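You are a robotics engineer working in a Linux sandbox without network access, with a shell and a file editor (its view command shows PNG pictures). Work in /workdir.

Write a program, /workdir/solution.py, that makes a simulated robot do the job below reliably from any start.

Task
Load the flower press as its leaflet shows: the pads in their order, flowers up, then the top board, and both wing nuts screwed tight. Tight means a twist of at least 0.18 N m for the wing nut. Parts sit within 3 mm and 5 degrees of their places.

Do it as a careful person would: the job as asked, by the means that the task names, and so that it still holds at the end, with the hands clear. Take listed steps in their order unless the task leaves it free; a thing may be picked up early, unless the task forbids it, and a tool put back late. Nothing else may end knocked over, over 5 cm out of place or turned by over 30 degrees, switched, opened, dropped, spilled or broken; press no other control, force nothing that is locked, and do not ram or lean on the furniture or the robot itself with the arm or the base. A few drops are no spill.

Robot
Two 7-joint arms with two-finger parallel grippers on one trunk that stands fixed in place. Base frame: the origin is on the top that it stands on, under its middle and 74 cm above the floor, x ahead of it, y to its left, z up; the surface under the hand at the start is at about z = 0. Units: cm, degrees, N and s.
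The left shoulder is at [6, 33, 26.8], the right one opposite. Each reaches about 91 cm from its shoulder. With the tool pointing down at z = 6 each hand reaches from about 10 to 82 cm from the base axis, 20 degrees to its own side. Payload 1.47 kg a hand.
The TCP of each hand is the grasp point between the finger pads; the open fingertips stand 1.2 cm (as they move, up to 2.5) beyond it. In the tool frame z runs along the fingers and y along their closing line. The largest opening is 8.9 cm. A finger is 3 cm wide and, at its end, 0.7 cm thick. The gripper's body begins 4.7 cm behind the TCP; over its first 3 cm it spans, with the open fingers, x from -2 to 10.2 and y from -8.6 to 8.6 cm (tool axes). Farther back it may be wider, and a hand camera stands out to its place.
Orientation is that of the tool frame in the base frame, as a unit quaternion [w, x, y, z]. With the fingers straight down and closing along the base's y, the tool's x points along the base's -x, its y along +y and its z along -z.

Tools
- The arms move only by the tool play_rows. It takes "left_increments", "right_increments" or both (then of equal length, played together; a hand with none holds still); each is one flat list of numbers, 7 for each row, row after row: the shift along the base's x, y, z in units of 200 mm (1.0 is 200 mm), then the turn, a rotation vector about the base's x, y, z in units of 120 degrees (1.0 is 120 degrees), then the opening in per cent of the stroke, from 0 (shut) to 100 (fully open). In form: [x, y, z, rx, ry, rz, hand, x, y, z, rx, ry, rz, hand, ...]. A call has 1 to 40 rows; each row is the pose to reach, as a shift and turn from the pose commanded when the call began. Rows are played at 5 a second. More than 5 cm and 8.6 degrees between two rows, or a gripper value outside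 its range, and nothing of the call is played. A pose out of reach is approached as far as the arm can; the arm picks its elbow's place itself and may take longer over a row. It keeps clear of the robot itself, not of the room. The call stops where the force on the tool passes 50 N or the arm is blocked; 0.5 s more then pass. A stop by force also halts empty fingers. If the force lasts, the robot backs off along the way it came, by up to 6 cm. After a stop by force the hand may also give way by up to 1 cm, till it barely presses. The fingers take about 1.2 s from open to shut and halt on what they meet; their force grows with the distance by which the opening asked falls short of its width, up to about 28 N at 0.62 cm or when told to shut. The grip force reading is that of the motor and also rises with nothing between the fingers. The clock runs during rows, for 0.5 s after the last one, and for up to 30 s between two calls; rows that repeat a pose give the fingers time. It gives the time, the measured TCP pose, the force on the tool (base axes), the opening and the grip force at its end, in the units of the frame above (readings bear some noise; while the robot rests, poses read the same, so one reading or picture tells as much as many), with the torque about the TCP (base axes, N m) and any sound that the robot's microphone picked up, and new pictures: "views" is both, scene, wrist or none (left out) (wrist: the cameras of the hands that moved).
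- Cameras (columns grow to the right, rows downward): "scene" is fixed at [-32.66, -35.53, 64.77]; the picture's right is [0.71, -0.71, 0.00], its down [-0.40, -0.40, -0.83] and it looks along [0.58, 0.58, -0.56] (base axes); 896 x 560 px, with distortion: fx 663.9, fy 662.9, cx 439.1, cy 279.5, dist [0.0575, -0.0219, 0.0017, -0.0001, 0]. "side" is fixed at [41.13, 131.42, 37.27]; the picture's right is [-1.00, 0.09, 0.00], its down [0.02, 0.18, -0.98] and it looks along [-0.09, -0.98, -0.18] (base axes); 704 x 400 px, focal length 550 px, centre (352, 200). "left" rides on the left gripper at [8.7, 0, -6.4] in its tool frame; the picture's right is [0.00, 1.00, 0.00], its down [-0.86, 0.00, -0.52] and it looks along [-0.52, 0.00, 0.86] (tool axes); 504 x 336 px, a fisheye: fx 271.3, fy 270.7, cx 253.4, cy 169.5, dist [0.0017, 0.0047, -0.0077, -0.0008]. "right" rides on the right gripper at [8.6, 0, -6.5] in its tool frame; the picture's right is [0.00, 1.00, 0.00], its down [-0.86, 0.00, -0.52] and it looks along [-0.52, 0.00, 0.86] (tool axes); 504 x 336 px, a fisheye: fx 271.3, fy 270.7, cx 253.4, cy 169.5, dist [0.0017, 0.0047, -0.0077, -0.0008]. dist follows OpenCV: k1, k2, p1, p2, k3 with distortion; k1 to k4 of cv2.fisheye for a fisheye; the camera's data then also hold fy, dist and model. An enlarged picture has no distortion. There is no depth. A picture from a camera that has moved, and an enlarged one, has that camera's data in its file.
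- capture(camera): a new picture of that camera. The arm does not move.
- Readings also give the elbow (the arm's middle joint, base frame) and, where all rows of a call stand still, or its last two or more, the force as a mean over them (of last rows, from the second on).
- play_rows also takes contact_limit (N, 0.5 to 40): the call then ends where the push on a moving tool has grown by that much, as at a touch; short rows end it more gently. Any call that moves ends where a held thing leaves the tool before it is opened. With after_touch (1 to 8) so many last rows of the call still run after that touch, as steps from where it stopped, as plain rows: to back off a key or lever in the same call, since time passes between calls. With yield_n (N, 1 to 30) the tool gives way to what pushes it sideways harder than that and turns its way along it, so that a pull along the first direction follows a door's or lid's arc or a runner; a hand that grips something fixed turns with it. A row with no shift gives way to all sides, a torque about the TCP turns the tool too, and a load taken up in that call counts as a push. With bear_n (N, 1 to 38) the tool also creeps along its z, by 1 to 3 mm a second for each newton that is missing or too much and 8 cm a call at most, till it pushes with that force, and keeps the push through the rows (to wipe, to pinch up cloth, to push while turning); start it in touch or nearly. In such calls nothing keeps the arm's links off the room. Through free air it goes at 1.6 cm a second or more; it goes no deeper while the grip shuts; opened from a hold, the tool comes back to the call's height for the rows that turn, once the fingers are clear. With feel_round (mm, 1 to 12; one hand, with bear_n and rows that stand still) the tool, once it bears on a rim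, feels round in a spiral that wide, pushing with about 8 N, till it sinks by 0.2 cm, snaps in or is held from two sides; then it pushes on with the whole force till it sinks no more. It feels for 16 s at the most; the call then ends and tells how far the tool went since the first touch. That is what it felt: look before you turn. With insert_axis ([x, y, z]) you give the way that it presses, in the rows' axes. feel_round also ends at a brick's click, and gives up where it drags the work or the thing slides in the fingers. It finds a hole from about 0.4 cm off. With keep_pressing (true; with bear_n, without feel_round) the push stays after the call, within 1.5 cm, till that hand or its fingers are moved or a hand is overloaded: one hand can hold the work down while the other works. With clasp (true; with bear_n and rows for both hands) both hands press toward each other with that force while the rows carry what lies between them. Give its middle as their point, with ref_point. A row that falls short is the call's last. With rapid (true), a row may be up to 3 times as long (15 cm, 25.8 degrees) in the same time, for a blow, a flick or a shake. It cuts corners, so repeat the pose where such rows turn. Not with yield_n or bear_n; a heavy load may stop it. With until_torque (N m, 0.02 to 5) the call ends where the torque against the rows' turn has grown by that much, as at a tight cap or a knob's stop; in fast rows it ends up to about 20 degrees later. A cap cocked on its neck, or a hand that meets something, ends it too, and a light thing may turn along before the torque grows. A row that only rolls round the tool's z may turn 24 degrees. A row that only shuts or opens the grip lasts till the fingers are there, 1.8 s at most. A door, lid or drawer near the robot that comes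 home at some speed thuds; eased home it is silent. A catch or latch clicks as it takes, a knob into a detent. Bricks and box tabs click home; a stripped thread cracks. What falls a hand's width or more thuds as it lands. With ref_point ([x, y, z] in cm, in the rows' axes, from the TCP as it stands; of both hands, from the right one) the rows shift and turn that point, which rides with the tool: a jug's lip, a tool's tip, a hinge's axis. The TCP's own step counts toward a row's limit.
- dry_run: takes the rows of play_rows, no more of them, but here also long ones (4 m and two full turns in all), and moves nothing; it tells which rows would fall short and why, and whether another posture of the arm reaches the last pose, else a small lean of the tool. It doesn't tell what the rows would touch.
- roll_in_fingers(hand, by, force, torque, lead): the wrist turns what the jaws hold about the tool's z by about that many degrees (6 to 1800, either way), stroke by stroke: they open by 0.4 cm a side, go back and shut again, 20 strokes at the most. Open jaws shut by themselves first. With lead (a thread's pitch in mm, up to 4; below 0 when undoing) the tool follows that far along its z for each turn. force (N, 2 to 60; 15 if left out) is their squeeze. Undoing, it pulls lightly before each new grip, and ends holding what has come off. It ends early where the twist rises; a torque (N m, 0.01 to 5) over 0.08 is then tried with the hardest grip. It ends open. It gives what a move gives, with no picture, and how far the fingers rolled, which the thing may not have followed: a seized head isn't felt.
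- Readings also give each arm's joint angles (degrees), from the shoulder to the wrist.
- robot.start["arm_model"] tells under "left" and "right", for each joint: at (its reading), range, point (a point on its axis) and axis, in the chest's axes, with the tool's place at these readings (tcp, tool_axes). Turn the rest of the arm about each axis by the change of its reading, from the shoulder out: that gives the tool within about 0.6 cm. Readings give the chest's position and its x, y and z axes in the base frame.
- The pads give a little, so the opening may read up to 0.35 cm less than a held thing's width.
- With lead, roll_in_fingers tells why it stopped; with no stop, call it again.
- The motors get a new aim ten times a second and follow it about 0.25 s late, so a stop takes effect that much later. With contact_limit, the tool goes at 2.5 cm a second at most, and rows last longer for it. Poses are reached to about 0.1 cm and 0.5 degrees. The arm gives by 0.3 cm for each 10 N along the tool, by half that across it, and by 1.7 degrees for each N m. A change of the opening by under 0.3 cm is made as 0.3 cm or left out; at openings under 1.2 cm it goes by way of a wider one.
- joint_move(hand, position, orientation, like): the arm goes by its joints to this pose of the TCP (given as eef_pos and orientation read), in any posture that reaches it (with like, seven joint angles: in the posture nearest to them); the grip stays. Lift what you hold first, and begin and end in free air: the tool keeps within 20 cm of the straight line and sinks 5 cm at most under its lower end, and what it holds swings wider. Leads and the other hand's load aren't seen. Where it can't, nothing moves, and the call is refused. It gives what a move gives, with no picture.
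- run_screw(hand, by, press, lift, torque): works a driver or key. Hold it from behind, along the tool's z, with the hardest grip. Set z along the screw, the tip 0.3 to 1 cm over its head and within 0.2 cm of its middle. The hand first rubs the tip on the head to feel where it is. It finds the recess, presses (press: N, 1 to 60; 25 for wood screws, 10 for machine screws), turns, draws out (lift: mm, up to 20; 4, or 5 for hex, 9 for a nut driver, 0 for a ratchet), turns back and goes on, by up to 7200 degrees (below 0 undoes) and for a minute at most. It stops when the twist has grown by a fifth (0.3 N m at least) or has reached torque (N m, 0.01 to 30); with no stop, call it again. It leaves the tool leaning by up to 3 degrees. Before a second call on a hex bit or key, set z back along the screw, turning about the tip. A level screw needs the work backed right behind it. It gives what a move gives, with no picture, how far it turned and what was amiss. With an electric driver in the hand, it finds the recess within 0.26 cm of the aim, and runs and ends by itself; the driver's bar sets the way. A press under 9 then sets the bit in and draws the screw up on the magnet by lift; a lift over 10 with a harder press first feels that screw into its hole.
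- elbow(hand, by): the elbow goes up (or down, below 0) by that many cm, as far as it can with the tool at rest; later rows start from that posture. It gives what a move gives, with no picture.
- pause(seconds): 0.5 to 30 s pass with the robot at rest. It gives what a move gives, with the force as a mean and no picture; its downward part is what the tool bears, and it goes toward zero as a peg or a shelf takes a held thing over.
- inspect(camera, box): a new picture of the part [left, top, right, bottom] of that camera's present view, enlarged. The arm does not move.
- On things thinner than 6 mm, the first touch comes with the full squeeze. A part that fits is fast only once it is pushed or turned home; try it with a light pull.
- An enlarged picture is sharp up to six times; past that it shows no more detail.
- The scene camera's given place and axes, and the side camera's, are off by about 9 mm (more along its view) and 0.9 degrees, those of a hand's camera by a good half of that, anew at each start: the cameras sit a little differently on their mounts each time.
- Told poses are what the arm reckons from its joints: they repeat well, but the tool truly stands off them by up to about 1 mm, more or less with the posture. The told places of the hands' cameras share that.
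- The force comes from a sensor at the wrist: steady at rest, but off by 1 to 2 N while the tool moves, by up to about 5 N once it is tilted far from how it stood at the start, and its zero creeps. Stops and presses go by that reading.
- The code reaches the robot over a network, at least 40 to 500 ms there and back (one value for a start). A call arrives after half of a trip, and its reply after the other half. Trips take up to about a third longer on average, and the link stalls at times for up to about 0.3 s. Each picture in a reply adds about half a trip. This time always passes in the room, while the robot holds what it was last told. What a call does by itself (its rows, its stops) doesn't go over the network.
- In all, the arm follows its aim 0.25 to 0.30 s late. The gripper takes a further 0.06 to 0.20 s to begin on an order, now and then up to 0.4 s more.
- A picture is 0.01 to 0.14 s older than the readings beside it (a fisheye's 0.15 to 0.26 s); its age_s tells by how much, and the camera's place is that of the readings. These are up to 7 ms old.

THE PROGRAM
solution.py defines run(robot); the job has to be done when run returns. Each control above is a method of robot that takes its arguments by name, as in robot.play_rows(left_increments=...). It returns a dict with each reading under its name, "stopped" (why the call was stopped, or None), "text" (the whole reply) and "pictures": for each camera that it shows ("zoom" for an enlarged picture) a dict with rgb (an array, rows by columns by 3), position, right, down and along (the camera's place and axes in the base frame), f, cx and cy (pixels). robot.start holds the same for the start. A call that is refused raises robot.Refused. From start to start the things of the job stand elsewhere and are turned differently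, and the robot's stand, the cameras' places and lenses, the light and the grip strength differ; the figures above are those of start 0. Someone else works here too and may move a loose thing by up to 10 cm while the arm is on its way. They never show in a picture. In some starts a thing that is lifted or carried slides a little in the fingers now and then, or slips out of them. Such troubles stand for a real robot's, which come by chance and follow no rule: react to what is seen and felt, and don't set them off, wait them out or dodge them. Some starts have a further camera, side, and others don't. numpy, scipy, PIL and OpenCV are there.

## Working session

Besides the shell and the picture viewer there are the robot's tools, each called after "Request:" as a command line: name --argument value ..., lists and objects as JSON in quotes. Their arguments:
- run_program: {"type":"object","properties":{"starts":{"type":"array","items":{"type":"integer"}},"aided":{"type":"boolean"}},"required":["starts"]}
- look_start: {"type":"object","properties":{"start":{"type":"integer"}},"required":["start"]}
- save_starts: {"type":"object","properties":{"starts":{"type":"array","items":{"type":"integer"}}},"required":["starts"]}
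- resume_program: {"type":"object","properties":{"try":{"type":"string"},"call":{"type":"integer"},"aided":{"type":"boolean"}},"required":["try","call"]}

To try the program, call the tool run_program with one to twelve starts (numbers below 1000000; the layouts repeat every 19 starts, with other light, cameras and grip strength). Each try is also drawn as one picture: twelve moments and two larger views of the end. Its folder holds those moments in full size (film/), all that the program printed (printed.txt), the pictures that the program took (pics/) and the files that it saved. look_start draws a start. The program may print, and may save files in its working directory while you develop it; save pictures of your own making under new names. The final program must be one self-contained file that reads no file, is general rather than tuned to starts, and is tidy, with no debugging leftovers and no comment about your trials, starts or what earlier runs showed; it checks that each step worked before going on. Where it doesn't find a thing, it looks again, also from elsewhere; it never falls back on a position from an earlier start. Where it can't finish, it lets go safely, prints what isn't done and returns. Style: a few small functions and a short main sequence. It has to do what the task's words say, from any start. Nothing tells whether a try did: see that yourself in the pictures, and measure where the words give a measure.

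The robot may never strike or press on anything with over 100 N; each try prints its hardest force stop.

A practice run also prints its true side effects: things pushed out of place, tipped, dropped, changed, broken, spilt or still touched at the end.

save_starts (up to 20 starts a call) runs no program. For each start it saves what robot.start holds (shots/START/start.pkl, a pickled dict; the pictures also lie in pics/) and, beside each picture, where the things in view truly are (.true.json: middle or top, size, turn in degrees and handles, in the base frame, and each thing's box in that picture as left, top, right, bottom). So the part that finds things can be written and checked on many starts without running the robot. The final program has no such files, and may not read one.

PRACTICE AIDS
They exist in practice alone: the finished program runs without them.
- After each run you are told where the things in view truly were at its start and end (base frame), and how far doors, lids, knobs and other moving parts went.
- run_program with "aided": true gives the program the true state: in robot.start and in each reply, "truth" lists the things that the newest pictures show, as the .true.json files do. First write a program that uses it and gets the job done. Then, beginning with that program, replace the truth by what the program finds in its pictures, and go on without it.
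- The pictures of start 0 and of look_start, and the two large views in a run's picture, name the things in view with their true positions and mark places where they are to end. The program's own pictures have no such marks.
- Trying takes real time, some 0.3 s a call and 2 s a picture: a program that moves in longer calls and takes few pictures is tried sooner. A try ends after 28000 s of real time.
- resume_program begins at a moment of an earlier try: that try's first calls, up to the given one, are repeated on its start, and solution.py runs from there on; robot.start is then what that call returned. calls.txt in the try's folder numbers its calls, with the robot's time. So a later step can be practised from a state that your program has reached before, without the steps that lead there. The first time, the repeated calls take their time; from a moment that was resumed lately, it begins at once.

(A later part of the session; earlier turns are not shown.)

View /workdir/v/scenes0.png

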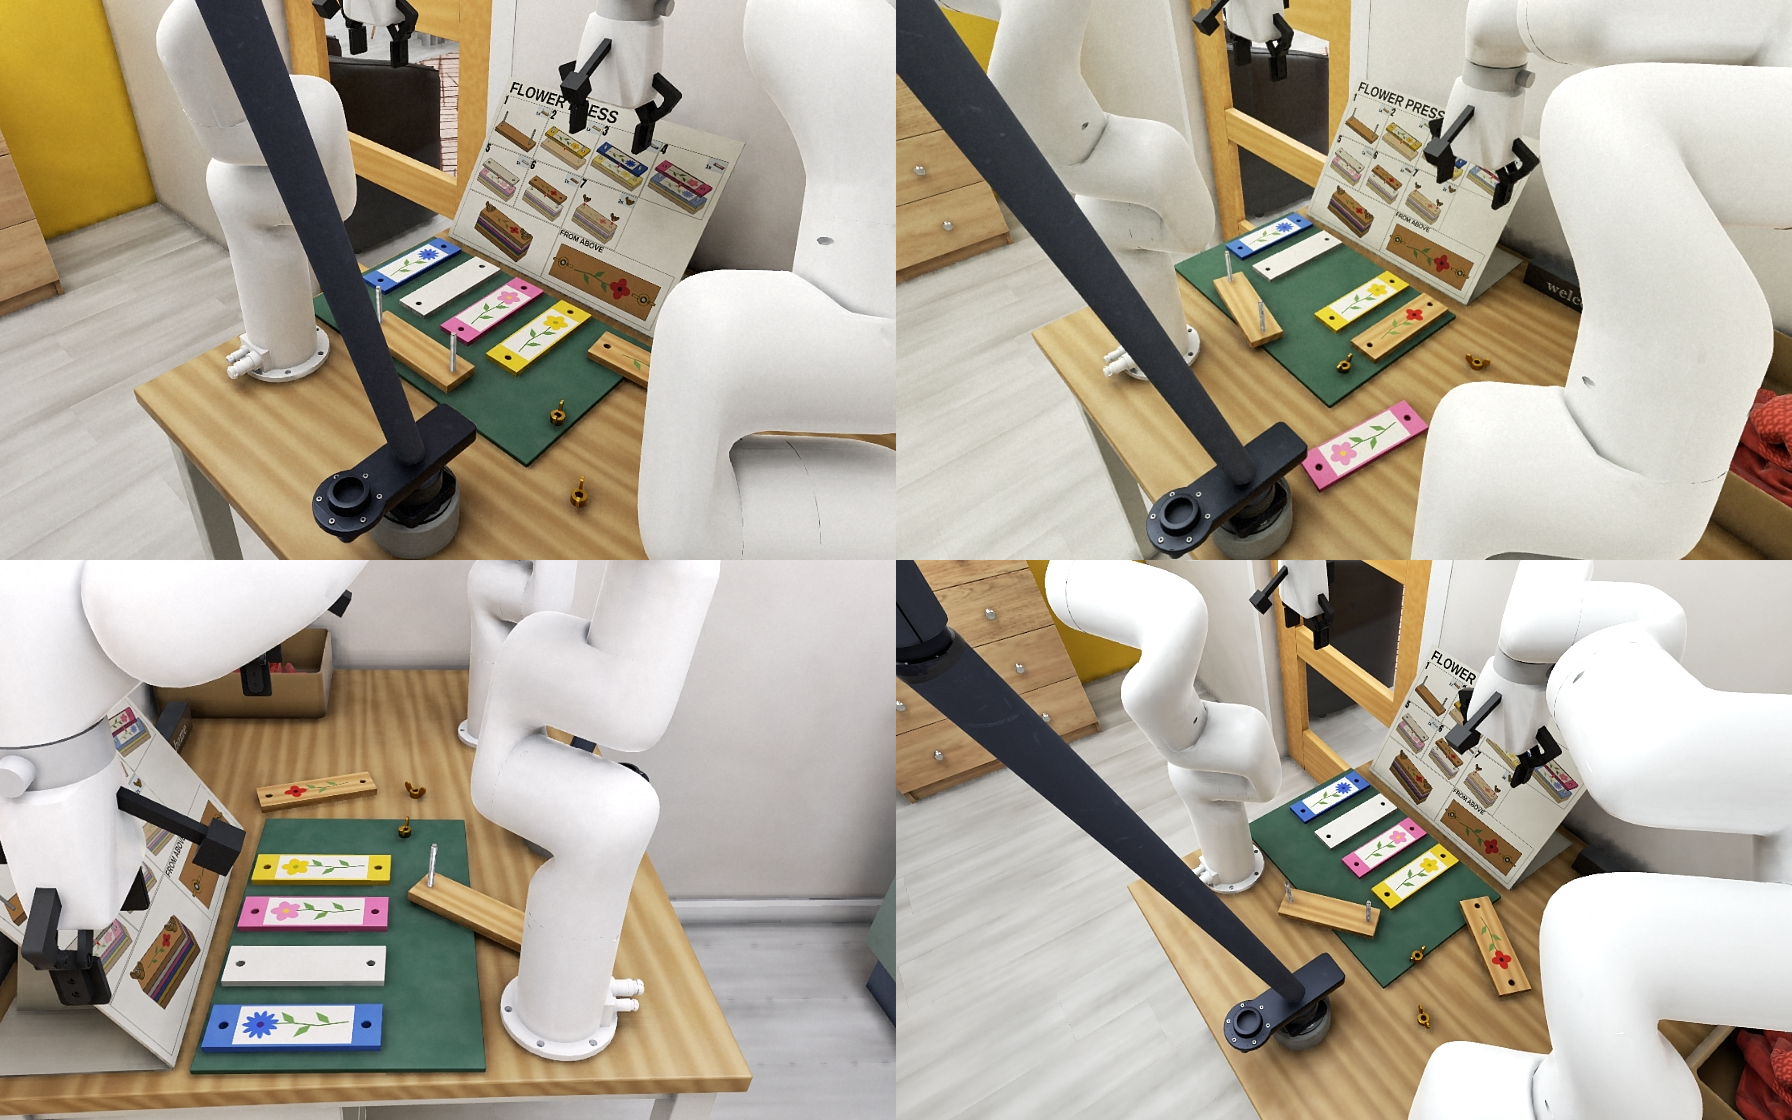

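View /workdir/v/scenes1.png

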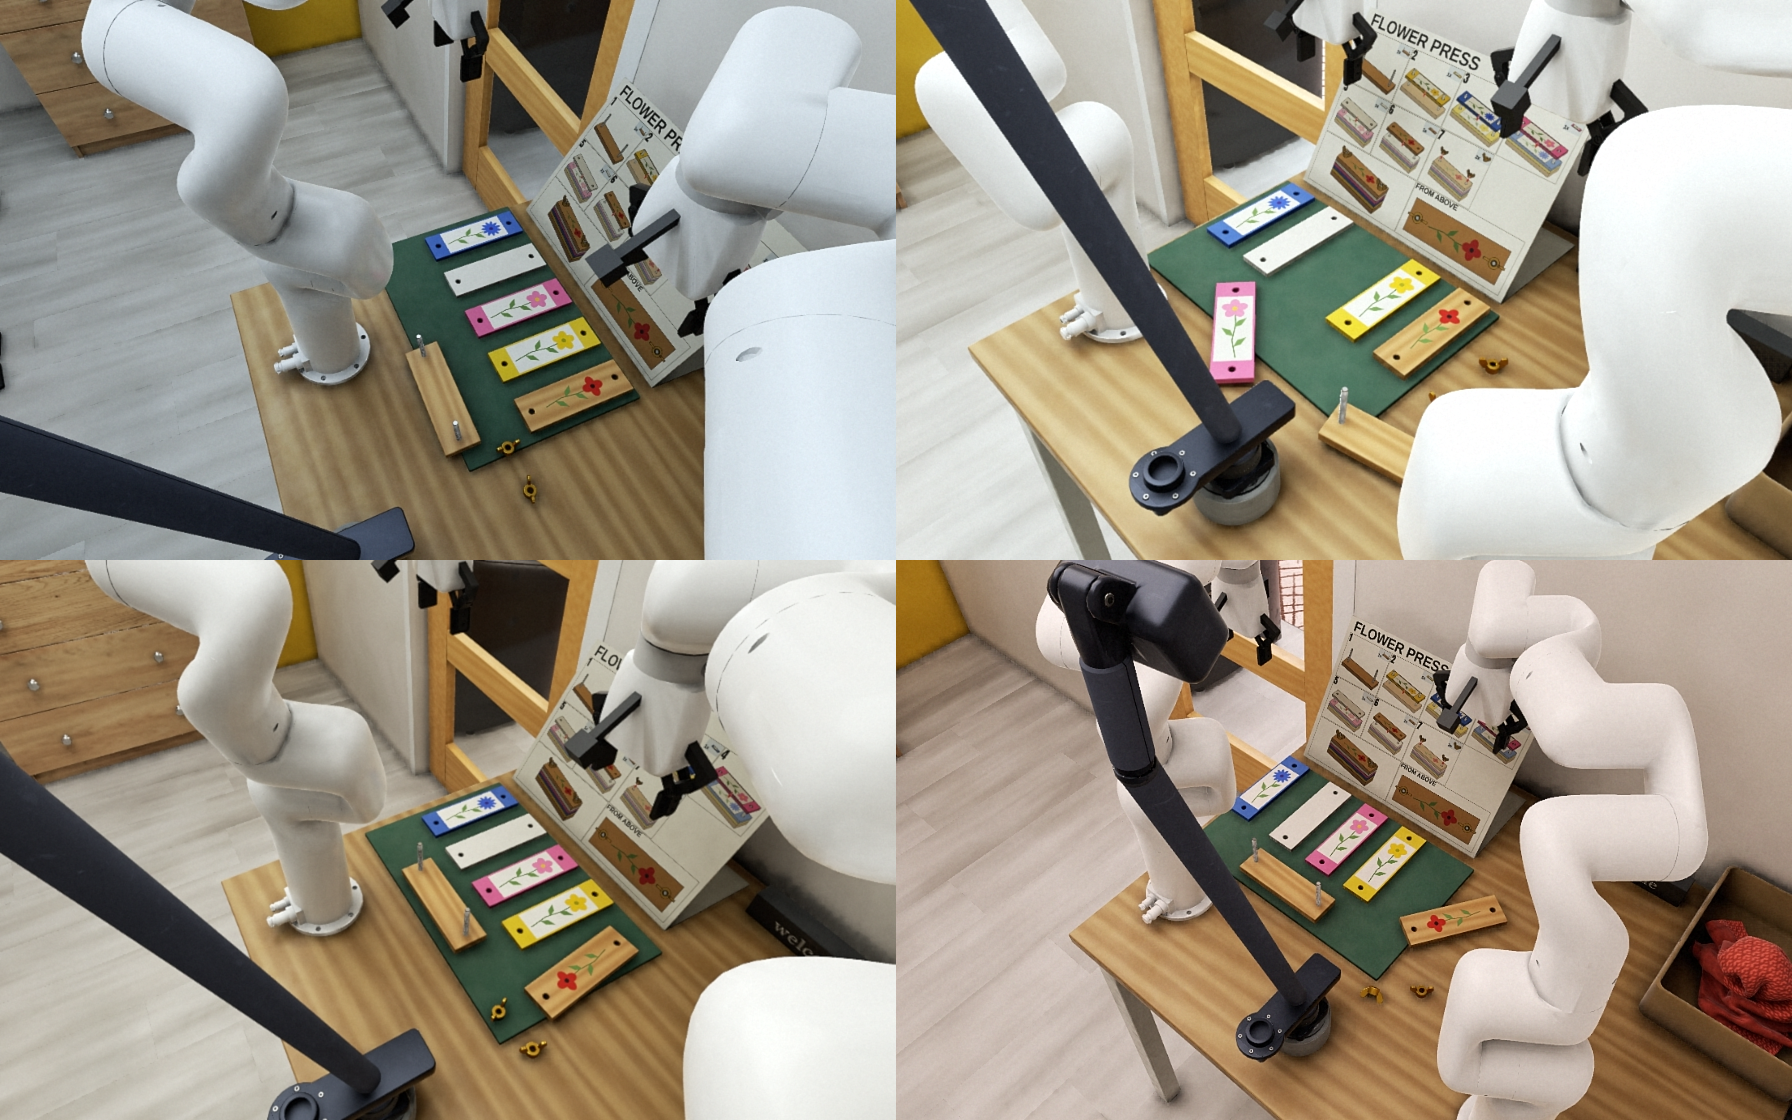

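View /workdir/v/scenes2.png

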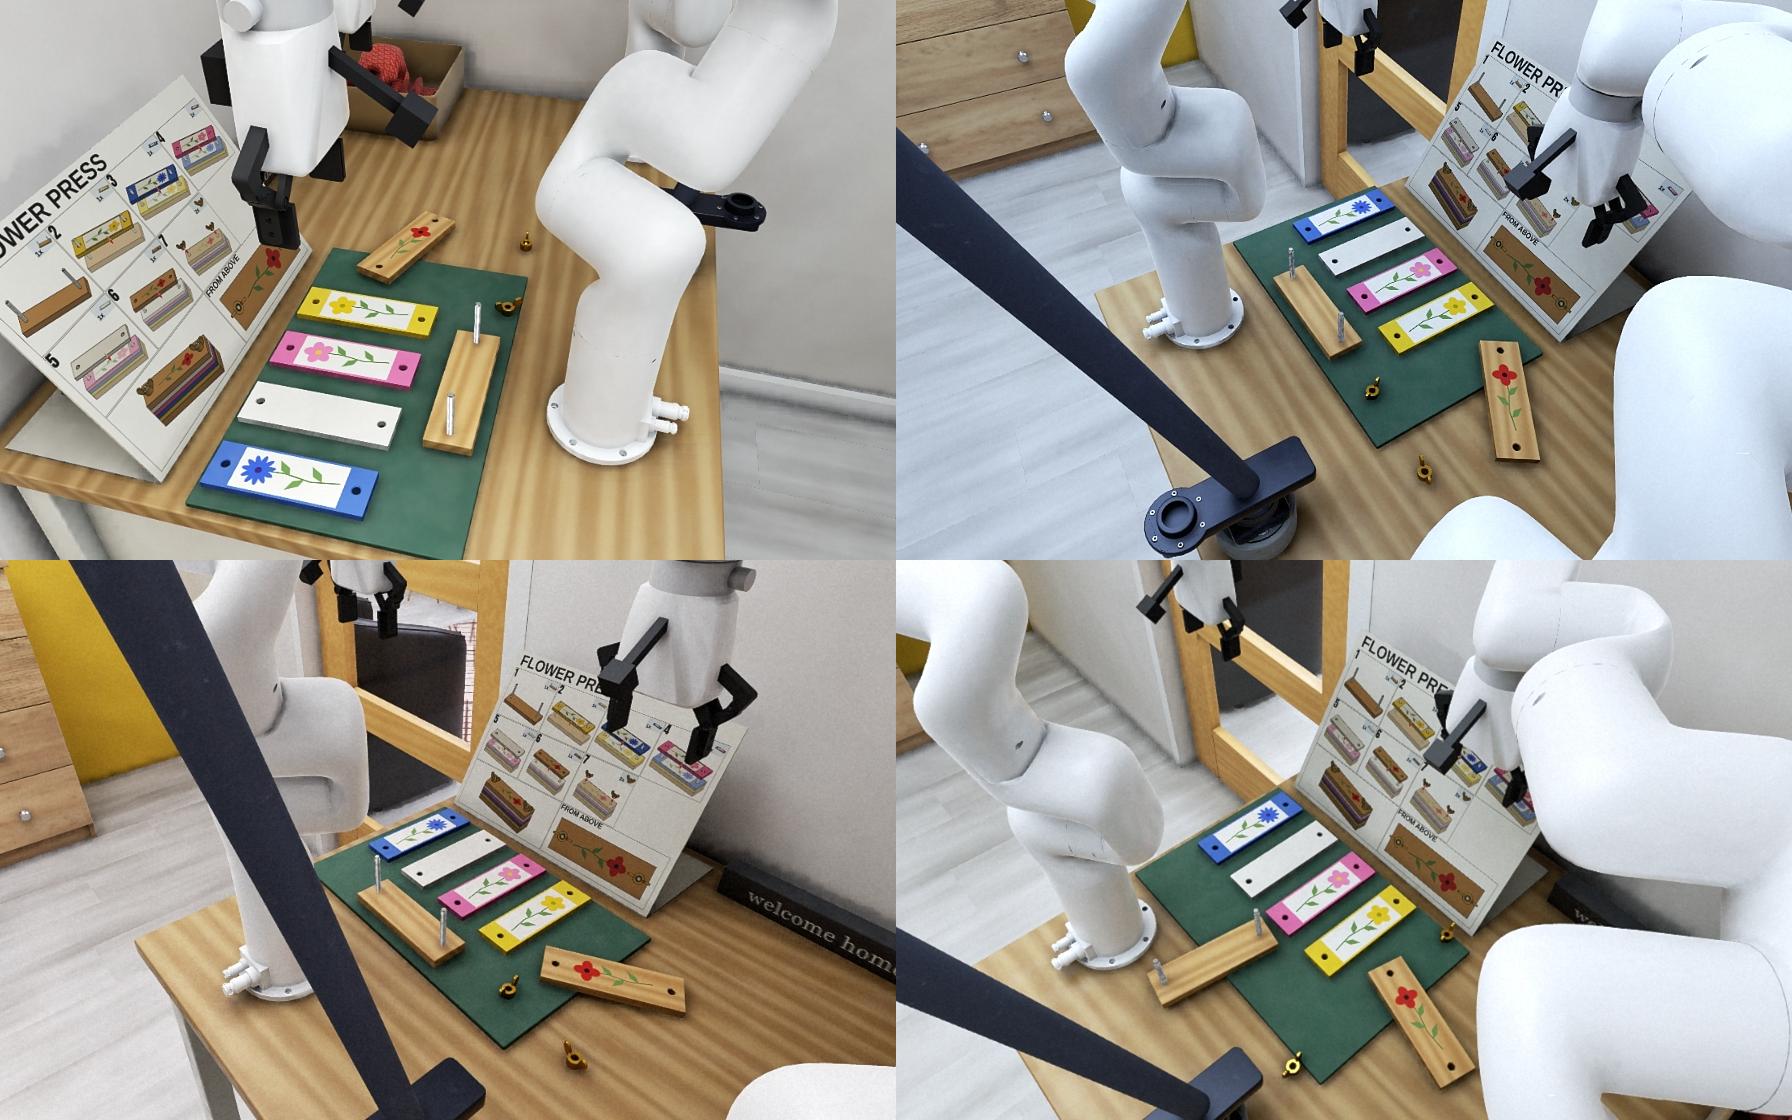

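View /workdir/v/scenes3.png

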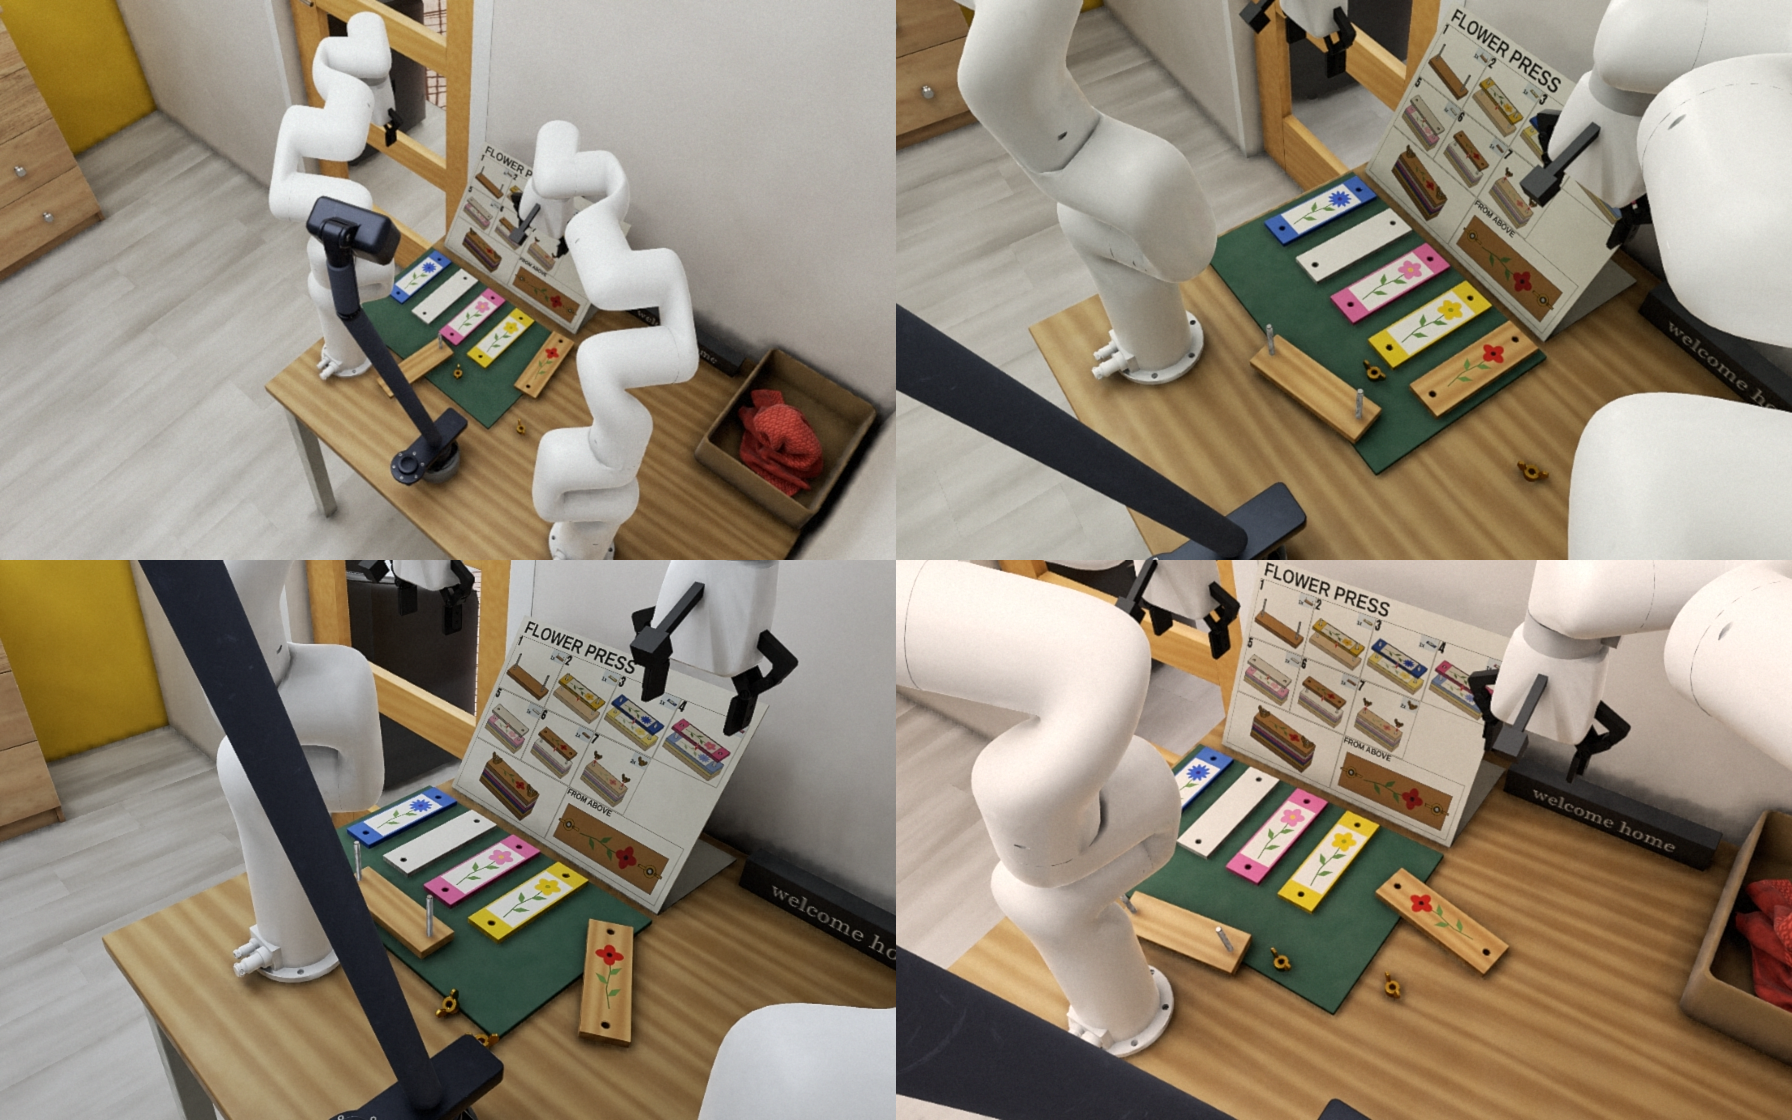

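View /workdir/v/scenes4.png

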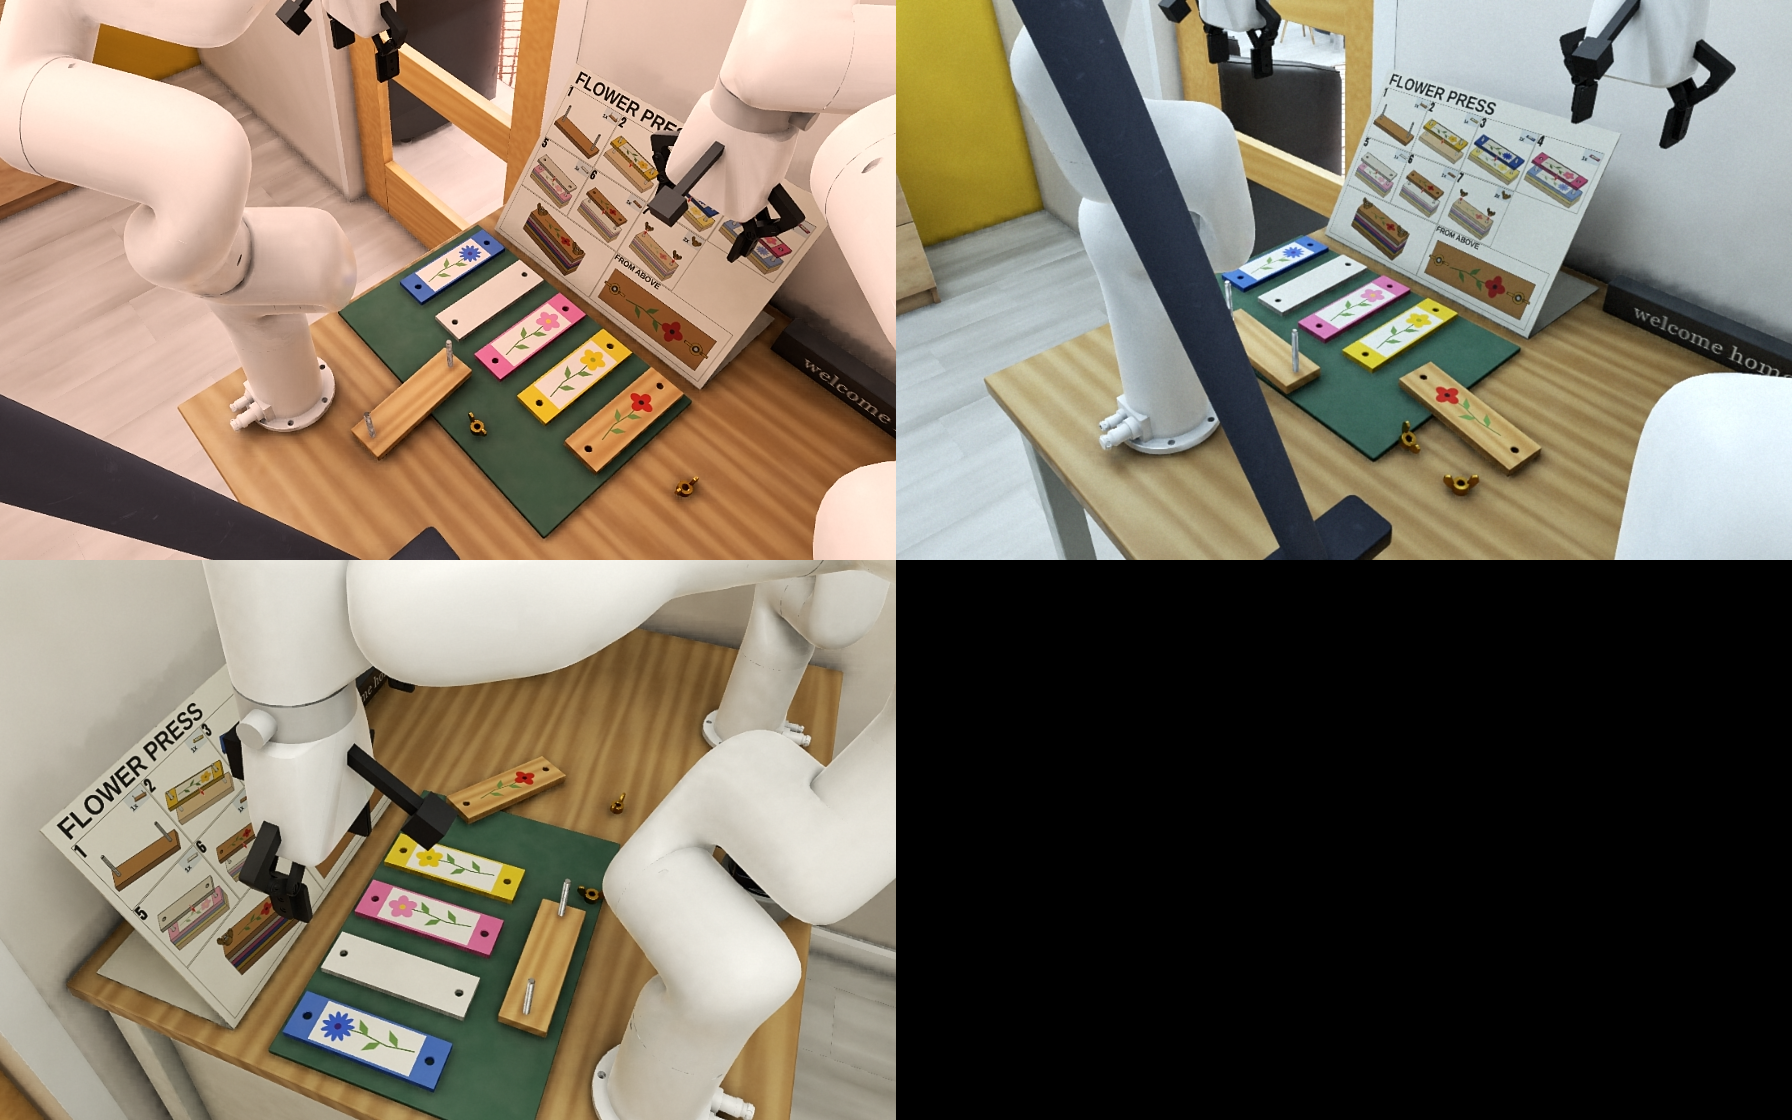

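```bash
cd /workdir; cat > solution.py <<'E'
import numpy as np, pickle, time
from scipy.spatial.transform import Rotation as R
def run(robot):
    print([a for a in dir(robot) if not a.startswith('__')])
    print(robot.start.keys())
    r=robot.inspect(camera='scene',box=[440,70,760,350])
    print(r['text']); print({k:v for k,v in r['pictures']['zoom'].items() if k!='rgb'}, r['pictures']['zoom']['rgb'].shape)
    r=robot.inspect(camera='right',box=[130,90,490,336])
    print(r['text']); print({k:v for k,v in r['pictures']['zoom'].items() if k!='rgb'}, r['pictures']['zoom']['rgb'].shape)
    r=robot.inspect(camera='scene',box=[530,385,590,435])
    print({k:v for k,v in r['pictures']['zoom'].items() if k!='rgb'}, r['pictures']['zoom']['rgb'].shape)
    r=robot.inspect(camera='scene',box=[370,280,490,400])
    r=robot.inspect(camera='side',box=[350,215,450,290])
    rows=[]
    for i in range(1,6): rows+= [-18*i/5/20,-10*i/5/20,-10*i/5/20,0,0,0,100]
    r=robot.play_rows(right_increments=rows,views='wrist')
    print(r['text']); print({k:v for k,v in r.items() if k not in('pictures','text')})
    r=robot.inspect(camera='right',box=[0,0,504,336])
    print({k:v for k,v in r['pictures']['zoom'].items() if k!='rgb'}, r['pictures']['zoom']['rgb'].shape)
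    r=robot.dry_run(right_increments=[0,1.5,0,0,0,0,100, 0,3,0,0,0,0,100])
    print(r)
E
```

```text
(no output)
```

Request:
run_program --starts '[0]' --aided true

```text
start 0: the program ran to its end; ended at 4 s after 8 calls; force stops 0; side effects: none; picture: runs/002_start0/film.png
truly, at the start (base frame, cm): press base middle [18.3, 18.9, 4.8], turned -90.0 degrees; buttercup pad middle [33.7, 8.4, 1.3], turned 0.0 degrees; cornflower pad middle [33.7, 35.4, 1.3], turned 0.0 degrees; dog rose pad middle [33.7, 17.4, 1.3], turned 0.0 degrees; plain pad middle [33.7, 26.4, 1.3], turned 0.0 degrees; top board middle [38.3, -7.7, 1.2], turned -84.0 degrees; wing nut middle [14.6, -11.6, 1.1], turned -155.0 degrees; wing nut middle [22.1, -3.1, 1.9], turned 19.0 degrees; leaflet middle [55.4, 17.9, 13.3], turned -90.0 degrees; craft board middle [28.8, 17.8, 0.4], turned -90.0 degrees; welcome sign middle [61.7, -21.4, 2.5], turned -90.0 degrees
truly, at the end (base frame, cm): press base middle [18.3, 18.9, 4.8], turned -90.0 degrees; buttercup pad middle [33.7, 8.4, 1.3], turned 0.0 degrees; cornflower pad middle [33.7, 35.4, 1.3], turned 0.0 degrees; dog rose pad middle [33.7, 17.4, 1.3], turned 0.0 degrees; plain pad middle [33.7, 26.4, 1.3], turned 0.0 degrees; top board middle [38.3, -7.7, 1.2], turned -84.0 degrees; wing nut middle [14.6, -11.6, 1.1], turned -155.0 degrees; wing nut middle [22.1, -3.1, 1.9], turned 19.0 degrees; craft board middle [28.8, 17.8, 0.4], turned -90.0 degrees; leaflet middle [55.4, 17.9, 13.3], turned -90.0 degrees; welcome sign middle [61.7, -21.4, 2.5], turned -90.0 degrees
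0, 'foot_top_z': [0.8, 3.0]}, {'name': 'craft board', 'centre': [28.8, 17.8, 0.4], 'size': [45.0, 29.5, 0.8], 'yaw': -90.0, 'tilt': 0, 'foot_top_z': [0.0, 0.8]}, {'name': 'leaflet', 'centre': [55.4, 17.9, 13.3], 'size': [42.0, 19.3, 26.5], 'yaw': -90.0, 'tilt': 0, 'foot_top_z': [0.0, 26.5]}, {'name': 'welcome sign', 'centre': [61.7, -21.4, 2.5], 'size': [30.0, 3.6, 5.0], 'yaw': -90.0, 'tilt': 0, 'foot_top_z': [0.0, 5.0]}]}
{'position': array([18.77, -0.84, 25.5 ]), 'right': array([ 1.1e-03,  1.0e+00, -7.0e-04]), 'down': array([ 8.555e-01, -6.000e-04,  5.178e-01]), 'along': array([ 0.5178, -0.0012, -0.8555]), 'f': 117.5, 'cx': 251.8, 'cy': 251.8, 'age_s': 0.211} (504, 504, 3)
{'stopped': None, 'text': 'right hand would fall short: row 1, 2 (row 1: the arm would meet the other arm; short by 6.1 cm and 0.0 degrees; no clear posture reaches the last pose from here)', 'right hand would fall short': 'row 1, 2 (row 1: the arm would meet the other arm; short by 6.1 cm and 0.0 degrees; no clear posture reaches the last pose from here)', 'truth': [{'name': 'press base', 'centre': [18.3, 18.9, 4.8], 'size': [18.0, 5.6, 8.0], 'yaw': -90.0, 'tilt': 0, 'foot_top_z': [0.8, 8.8]}, {'name': 'buttercup pad', 'centre': [33.7, 8.4, 1.3], 'size': [18.0, 5.6, 0.9], 'yaw': 0.0, 'tilt': 0, 'foot_top_z': [0.8, 1.7]}, {'name': 'cornflower pad', 'centre': [33.7, 35.4, 1.3], 'size': [18.0, 5.6, 0.9], 'yaw': 0.0, 'tilt': 0, 'foot_top_z': [0.8, 1.7]}, {'name': 'dog rose pad', 'centre': [33.7, 17.4, 1.3], 'size': [18.0, 5.6, 0.9], 'yaw': 0.0, 'tilt': 0, 'foot_top_z': [0.8, 1.7]}, {'name': 'plain pad', 'centre': [33.7, 26.4, 1.3], 'size': [18.0, 5.6, 0.9], 'yaw': 0.0, 'tilt': 0, 'foot_top_z': [0.8, 1.7]}, {'name': 'top board', 'centre': [38.3, -7.7, 1.2], 'size': [18.0, 5.6, 1.2], 'yaw': -84.0, 'tilt':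 4, 'foot_top_z': [0.0, 2.4]}, {'name': 'wing nut', 'centre': [14.6, -11.6, 1.1], 'size': [3.9, 1.8, 2.2], 'yaw': -155.0, 'tilt': 0, 'foot_top_z': [0.0, 2.2]}, {'name': 'wing nut', 'centre': [22.1, -3.1, 1.9], 'size': [3.9, 1.8, 2.2], 'yaw': 19.0, 'tilt': 0, 'foot_top_z': [0.8, 3.0]}, {'name': 'craft board', 'centre': [28.8, 17.8, 0.4], 'size': [45.0, 29.5, 0.8], 'yaw': -90.0, 'tilt': 0, 'foot_top_z': [0.0, 0.8]}, {'name': 'leaflet', 'centre': [55.4, 17.9, 13.3], 'size': [42.0, 19.3, 26.5], 'yaw': -90.0, 'tilt': 0, 'foot_top_z': [0.0, 26.5]}, {'name': 'welcome sign', 'centre': [61.7, -21.4, 2.5], 'size': [30.0, 3.6, 5.0], 'yaw': -90.0, 'tilt': 0, 'foot_top_z': [0.0, 5.0]}], 'pictures': {}}
```

```bash
cd /workdir; ls -R runs/002_start0 | head -60; cut -c1-600 runs/002_start0/printed.txt | head -90; cat runs/002_start0/calls.txt | cut -c1-200
```

```text
runs/002_start0:
calls.txt
film
film.png
pics
printed.txt
solution.py

runs/002_start0/film:
00_0s.png
01_0s.png
02_0s.png
03_0s.png
04_0s.png
05_0s.png
06_4s.png
07_4s.png
08_4s.png
09_4s.png
10_4s.png
11_4s.png

runs/002_start0/pics:
000_left.json
000_left.png
000_right.json
000_right.png
000_scene.json
000_scene.png
000_side.json
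000_side.png
001_zoom.json
001_zoom.png
002_zoom.json
002_zoom.png
003_zoom.json
003_zoom.png
004_zoom.json
004_zoom.png
005_zoom.json
005_zoom.png
006_right.json
006_right.png
007_zoom.json
007_zoom.png
['Refused', '_answer', '_n', 'start']
dict_keys(['stopped', 'text', 'clock', 'left_eef_pos', 'left_orientation', 'left_wrist_force', 'left_moment', 'left_finger_gap', 'left_finger_force', 'left_joint angles', 'left_elbow', 'right_eef_pos', 'right_orientation', 'right_wrist_force', 'right_moment', 'right_finger_gap', 'right_finger_force', 'right_joint angles', 'right_elbow', 'chest position', 'chest axes', 'truth', 'pictures', 'arm_model'])
2.01 times; it has an f, cx and cy of its own
{'position': array([-32.66, -35.53,  64.77]), 'right': array([ 0.7084, -0.7058,  0.    ]), 'down': array([-0.3982, -0.3997, -0.8256]), 'along': array([ 0.5827,  0.5849, -0.5642]), 'f': 1337.5, 'cx': 127.6, 'cy': 421.0, 'age_s': 0.122} (563, 896, 3)
0.90 times; it has an f, cx and cy of its own
{'position': array([36.77,  9.17, 35.51]), 'right': array([ 1.e-03,  1.e+00, -8.e-04]), 'down': array([ 8.555e-01, -5.000e-04,  5.177e-01]), 'along': array([ 0.5177, -0.0012, -0.8555]), 'f': 243.3, 'cx': 138.5, 'cy': 173.9, 'age_s': 0.223} (504, 504, 3)
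{'position': array([-32.66, -35.53,  64.77]), 'right': array([ 0.7084, -0.7058,  0.    ]), 'down': array([-0.3982, -0.3997, -0.8256]), 'along': array([ 0.5827,  0.5849, -0.5642]), 'f': 7502.6, 'cx': -912.1, 'cy': -1187.1, 'age_s': 0.124} (563, 896, 3)
clock: 3.5
left_eef_pos: [38.56, 47.6, 33.35]
left_orientation: [0.0, 0.001, 1.0, 0.0]
left_wrist_force: [-0.1, -0.1, 0.0]
left_moment: [0.02, -0.01, 0.0]
left_finger_gap: 8.88
left_finger_force: 0.0
left_joint angles: [-44.4, -24.8, 16.0, 122.6, 6.7, 81.5, 149.2]
left_elbow: [1.5, 26.6, 55.52]
right_eef_pos: [27.37, -0.87, 19.02]
right_orientation: [0.001, 0.001, 1.0, 0.0]
right_wrist_force: [-0.1, -0.2, 0.0]
right_moment: [0.04, -0.02, 0.0]
right_finger_gap: 8.88
right_finger_force: 0.0
right_joint angles: [44.9, -13.8, 11.1, 137.6, 3.1, 55.9, -126.0]
right_elbow: [3.91, -33.71, 56.5]
right joints allow a turn about the tool's z of: [340.0, -50.0]
chest position: [-0.02, -0.0, 26.82]
chest axes: [[1.0, -0.0001, 0.0], [0.0001, 1.0, 0.0], [0.0, 0.0, 1.0]]
{'stopped': None, 'clock': 3.5, 'left_eef_pos': [38.56, 47.6, 33.35], 'left_orientation': [0.0, 0.001, 1.0, 0.0], 'left_wrist_force': [-0.1, -0.1, 0.0], 'left_moment': [0.02, -0.01, 0.0], 'left_finger_gap': 8.88, 'left_finger_force': 0.0, 'left_joint angles': [-44.4, -24.8, 16.0, 122.6, 6.7, 81.5, 149.2], 'left_elbow': [1.5, 26.6, 55.52], 'right_eef_pos': [27.37, -0.87, 19.02], 'right_orientation': [0.001, 0.001, 1.0, 0.0], 'right_wrist_force': [-0.1, -0.2, 0.0], 'right_moment': [0.04, -0.02, 0.0], 'right_finger_gap': 8.88, 'right_finger_force': 0.0, 'right_joint angles': [44.9, -13.8, 11.1, 1
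{'position': array([18.77, -0.84, 25.5 ]), 'right': array([ 1.1e-03,  1.0e+00, -7.0e-04]), 'down': array([ 8.555e-01, -6.000e-04,  5.178e-01]), 'along': array([ 0.5178, -0.0012, -0.8555]), 'f': 117.5, 'cx': 251.8, 'cy': 251.8, 'age_s': 0.211} (504, 504, 3)
{'stopped': None, 'text': 'right hand would fall short: row 1, 2 (row 1: the arm would meet the other arm; short by 6.1 cm and 0.0 degrees; no clear posture reaches the last pose from here)', 'right hand would fall short': 'row 1, 2 (row 1: the arm would meet the other arm; short by 6.1 cm and 0.0 degrees; no clear posture reaches the last pose from here)', 'truth': [{'name': 'press base', 'centre': [18.3, 18.9, 4.8], 'size': [18.0, 5.6, 8.0], 'yaw': -90.0, 'tilt': 0, 'foot_top_z': [0.8, 8.8]}, {'name': 'buttercup pad', 'centre': [33.7, 8.4, 1.3], 'size': [18.0, 5.6, 0.9], 'yaw': 0.0, 'tilt': 
1 0.1 s inspect
2 0.5 s inspect
3 0.8 s inspect
4 1.2 s inspect
5 1.5 s inspect
6 3.5 s play_rows
7 3.8 s inspect
8 4.2 s dry_run
```

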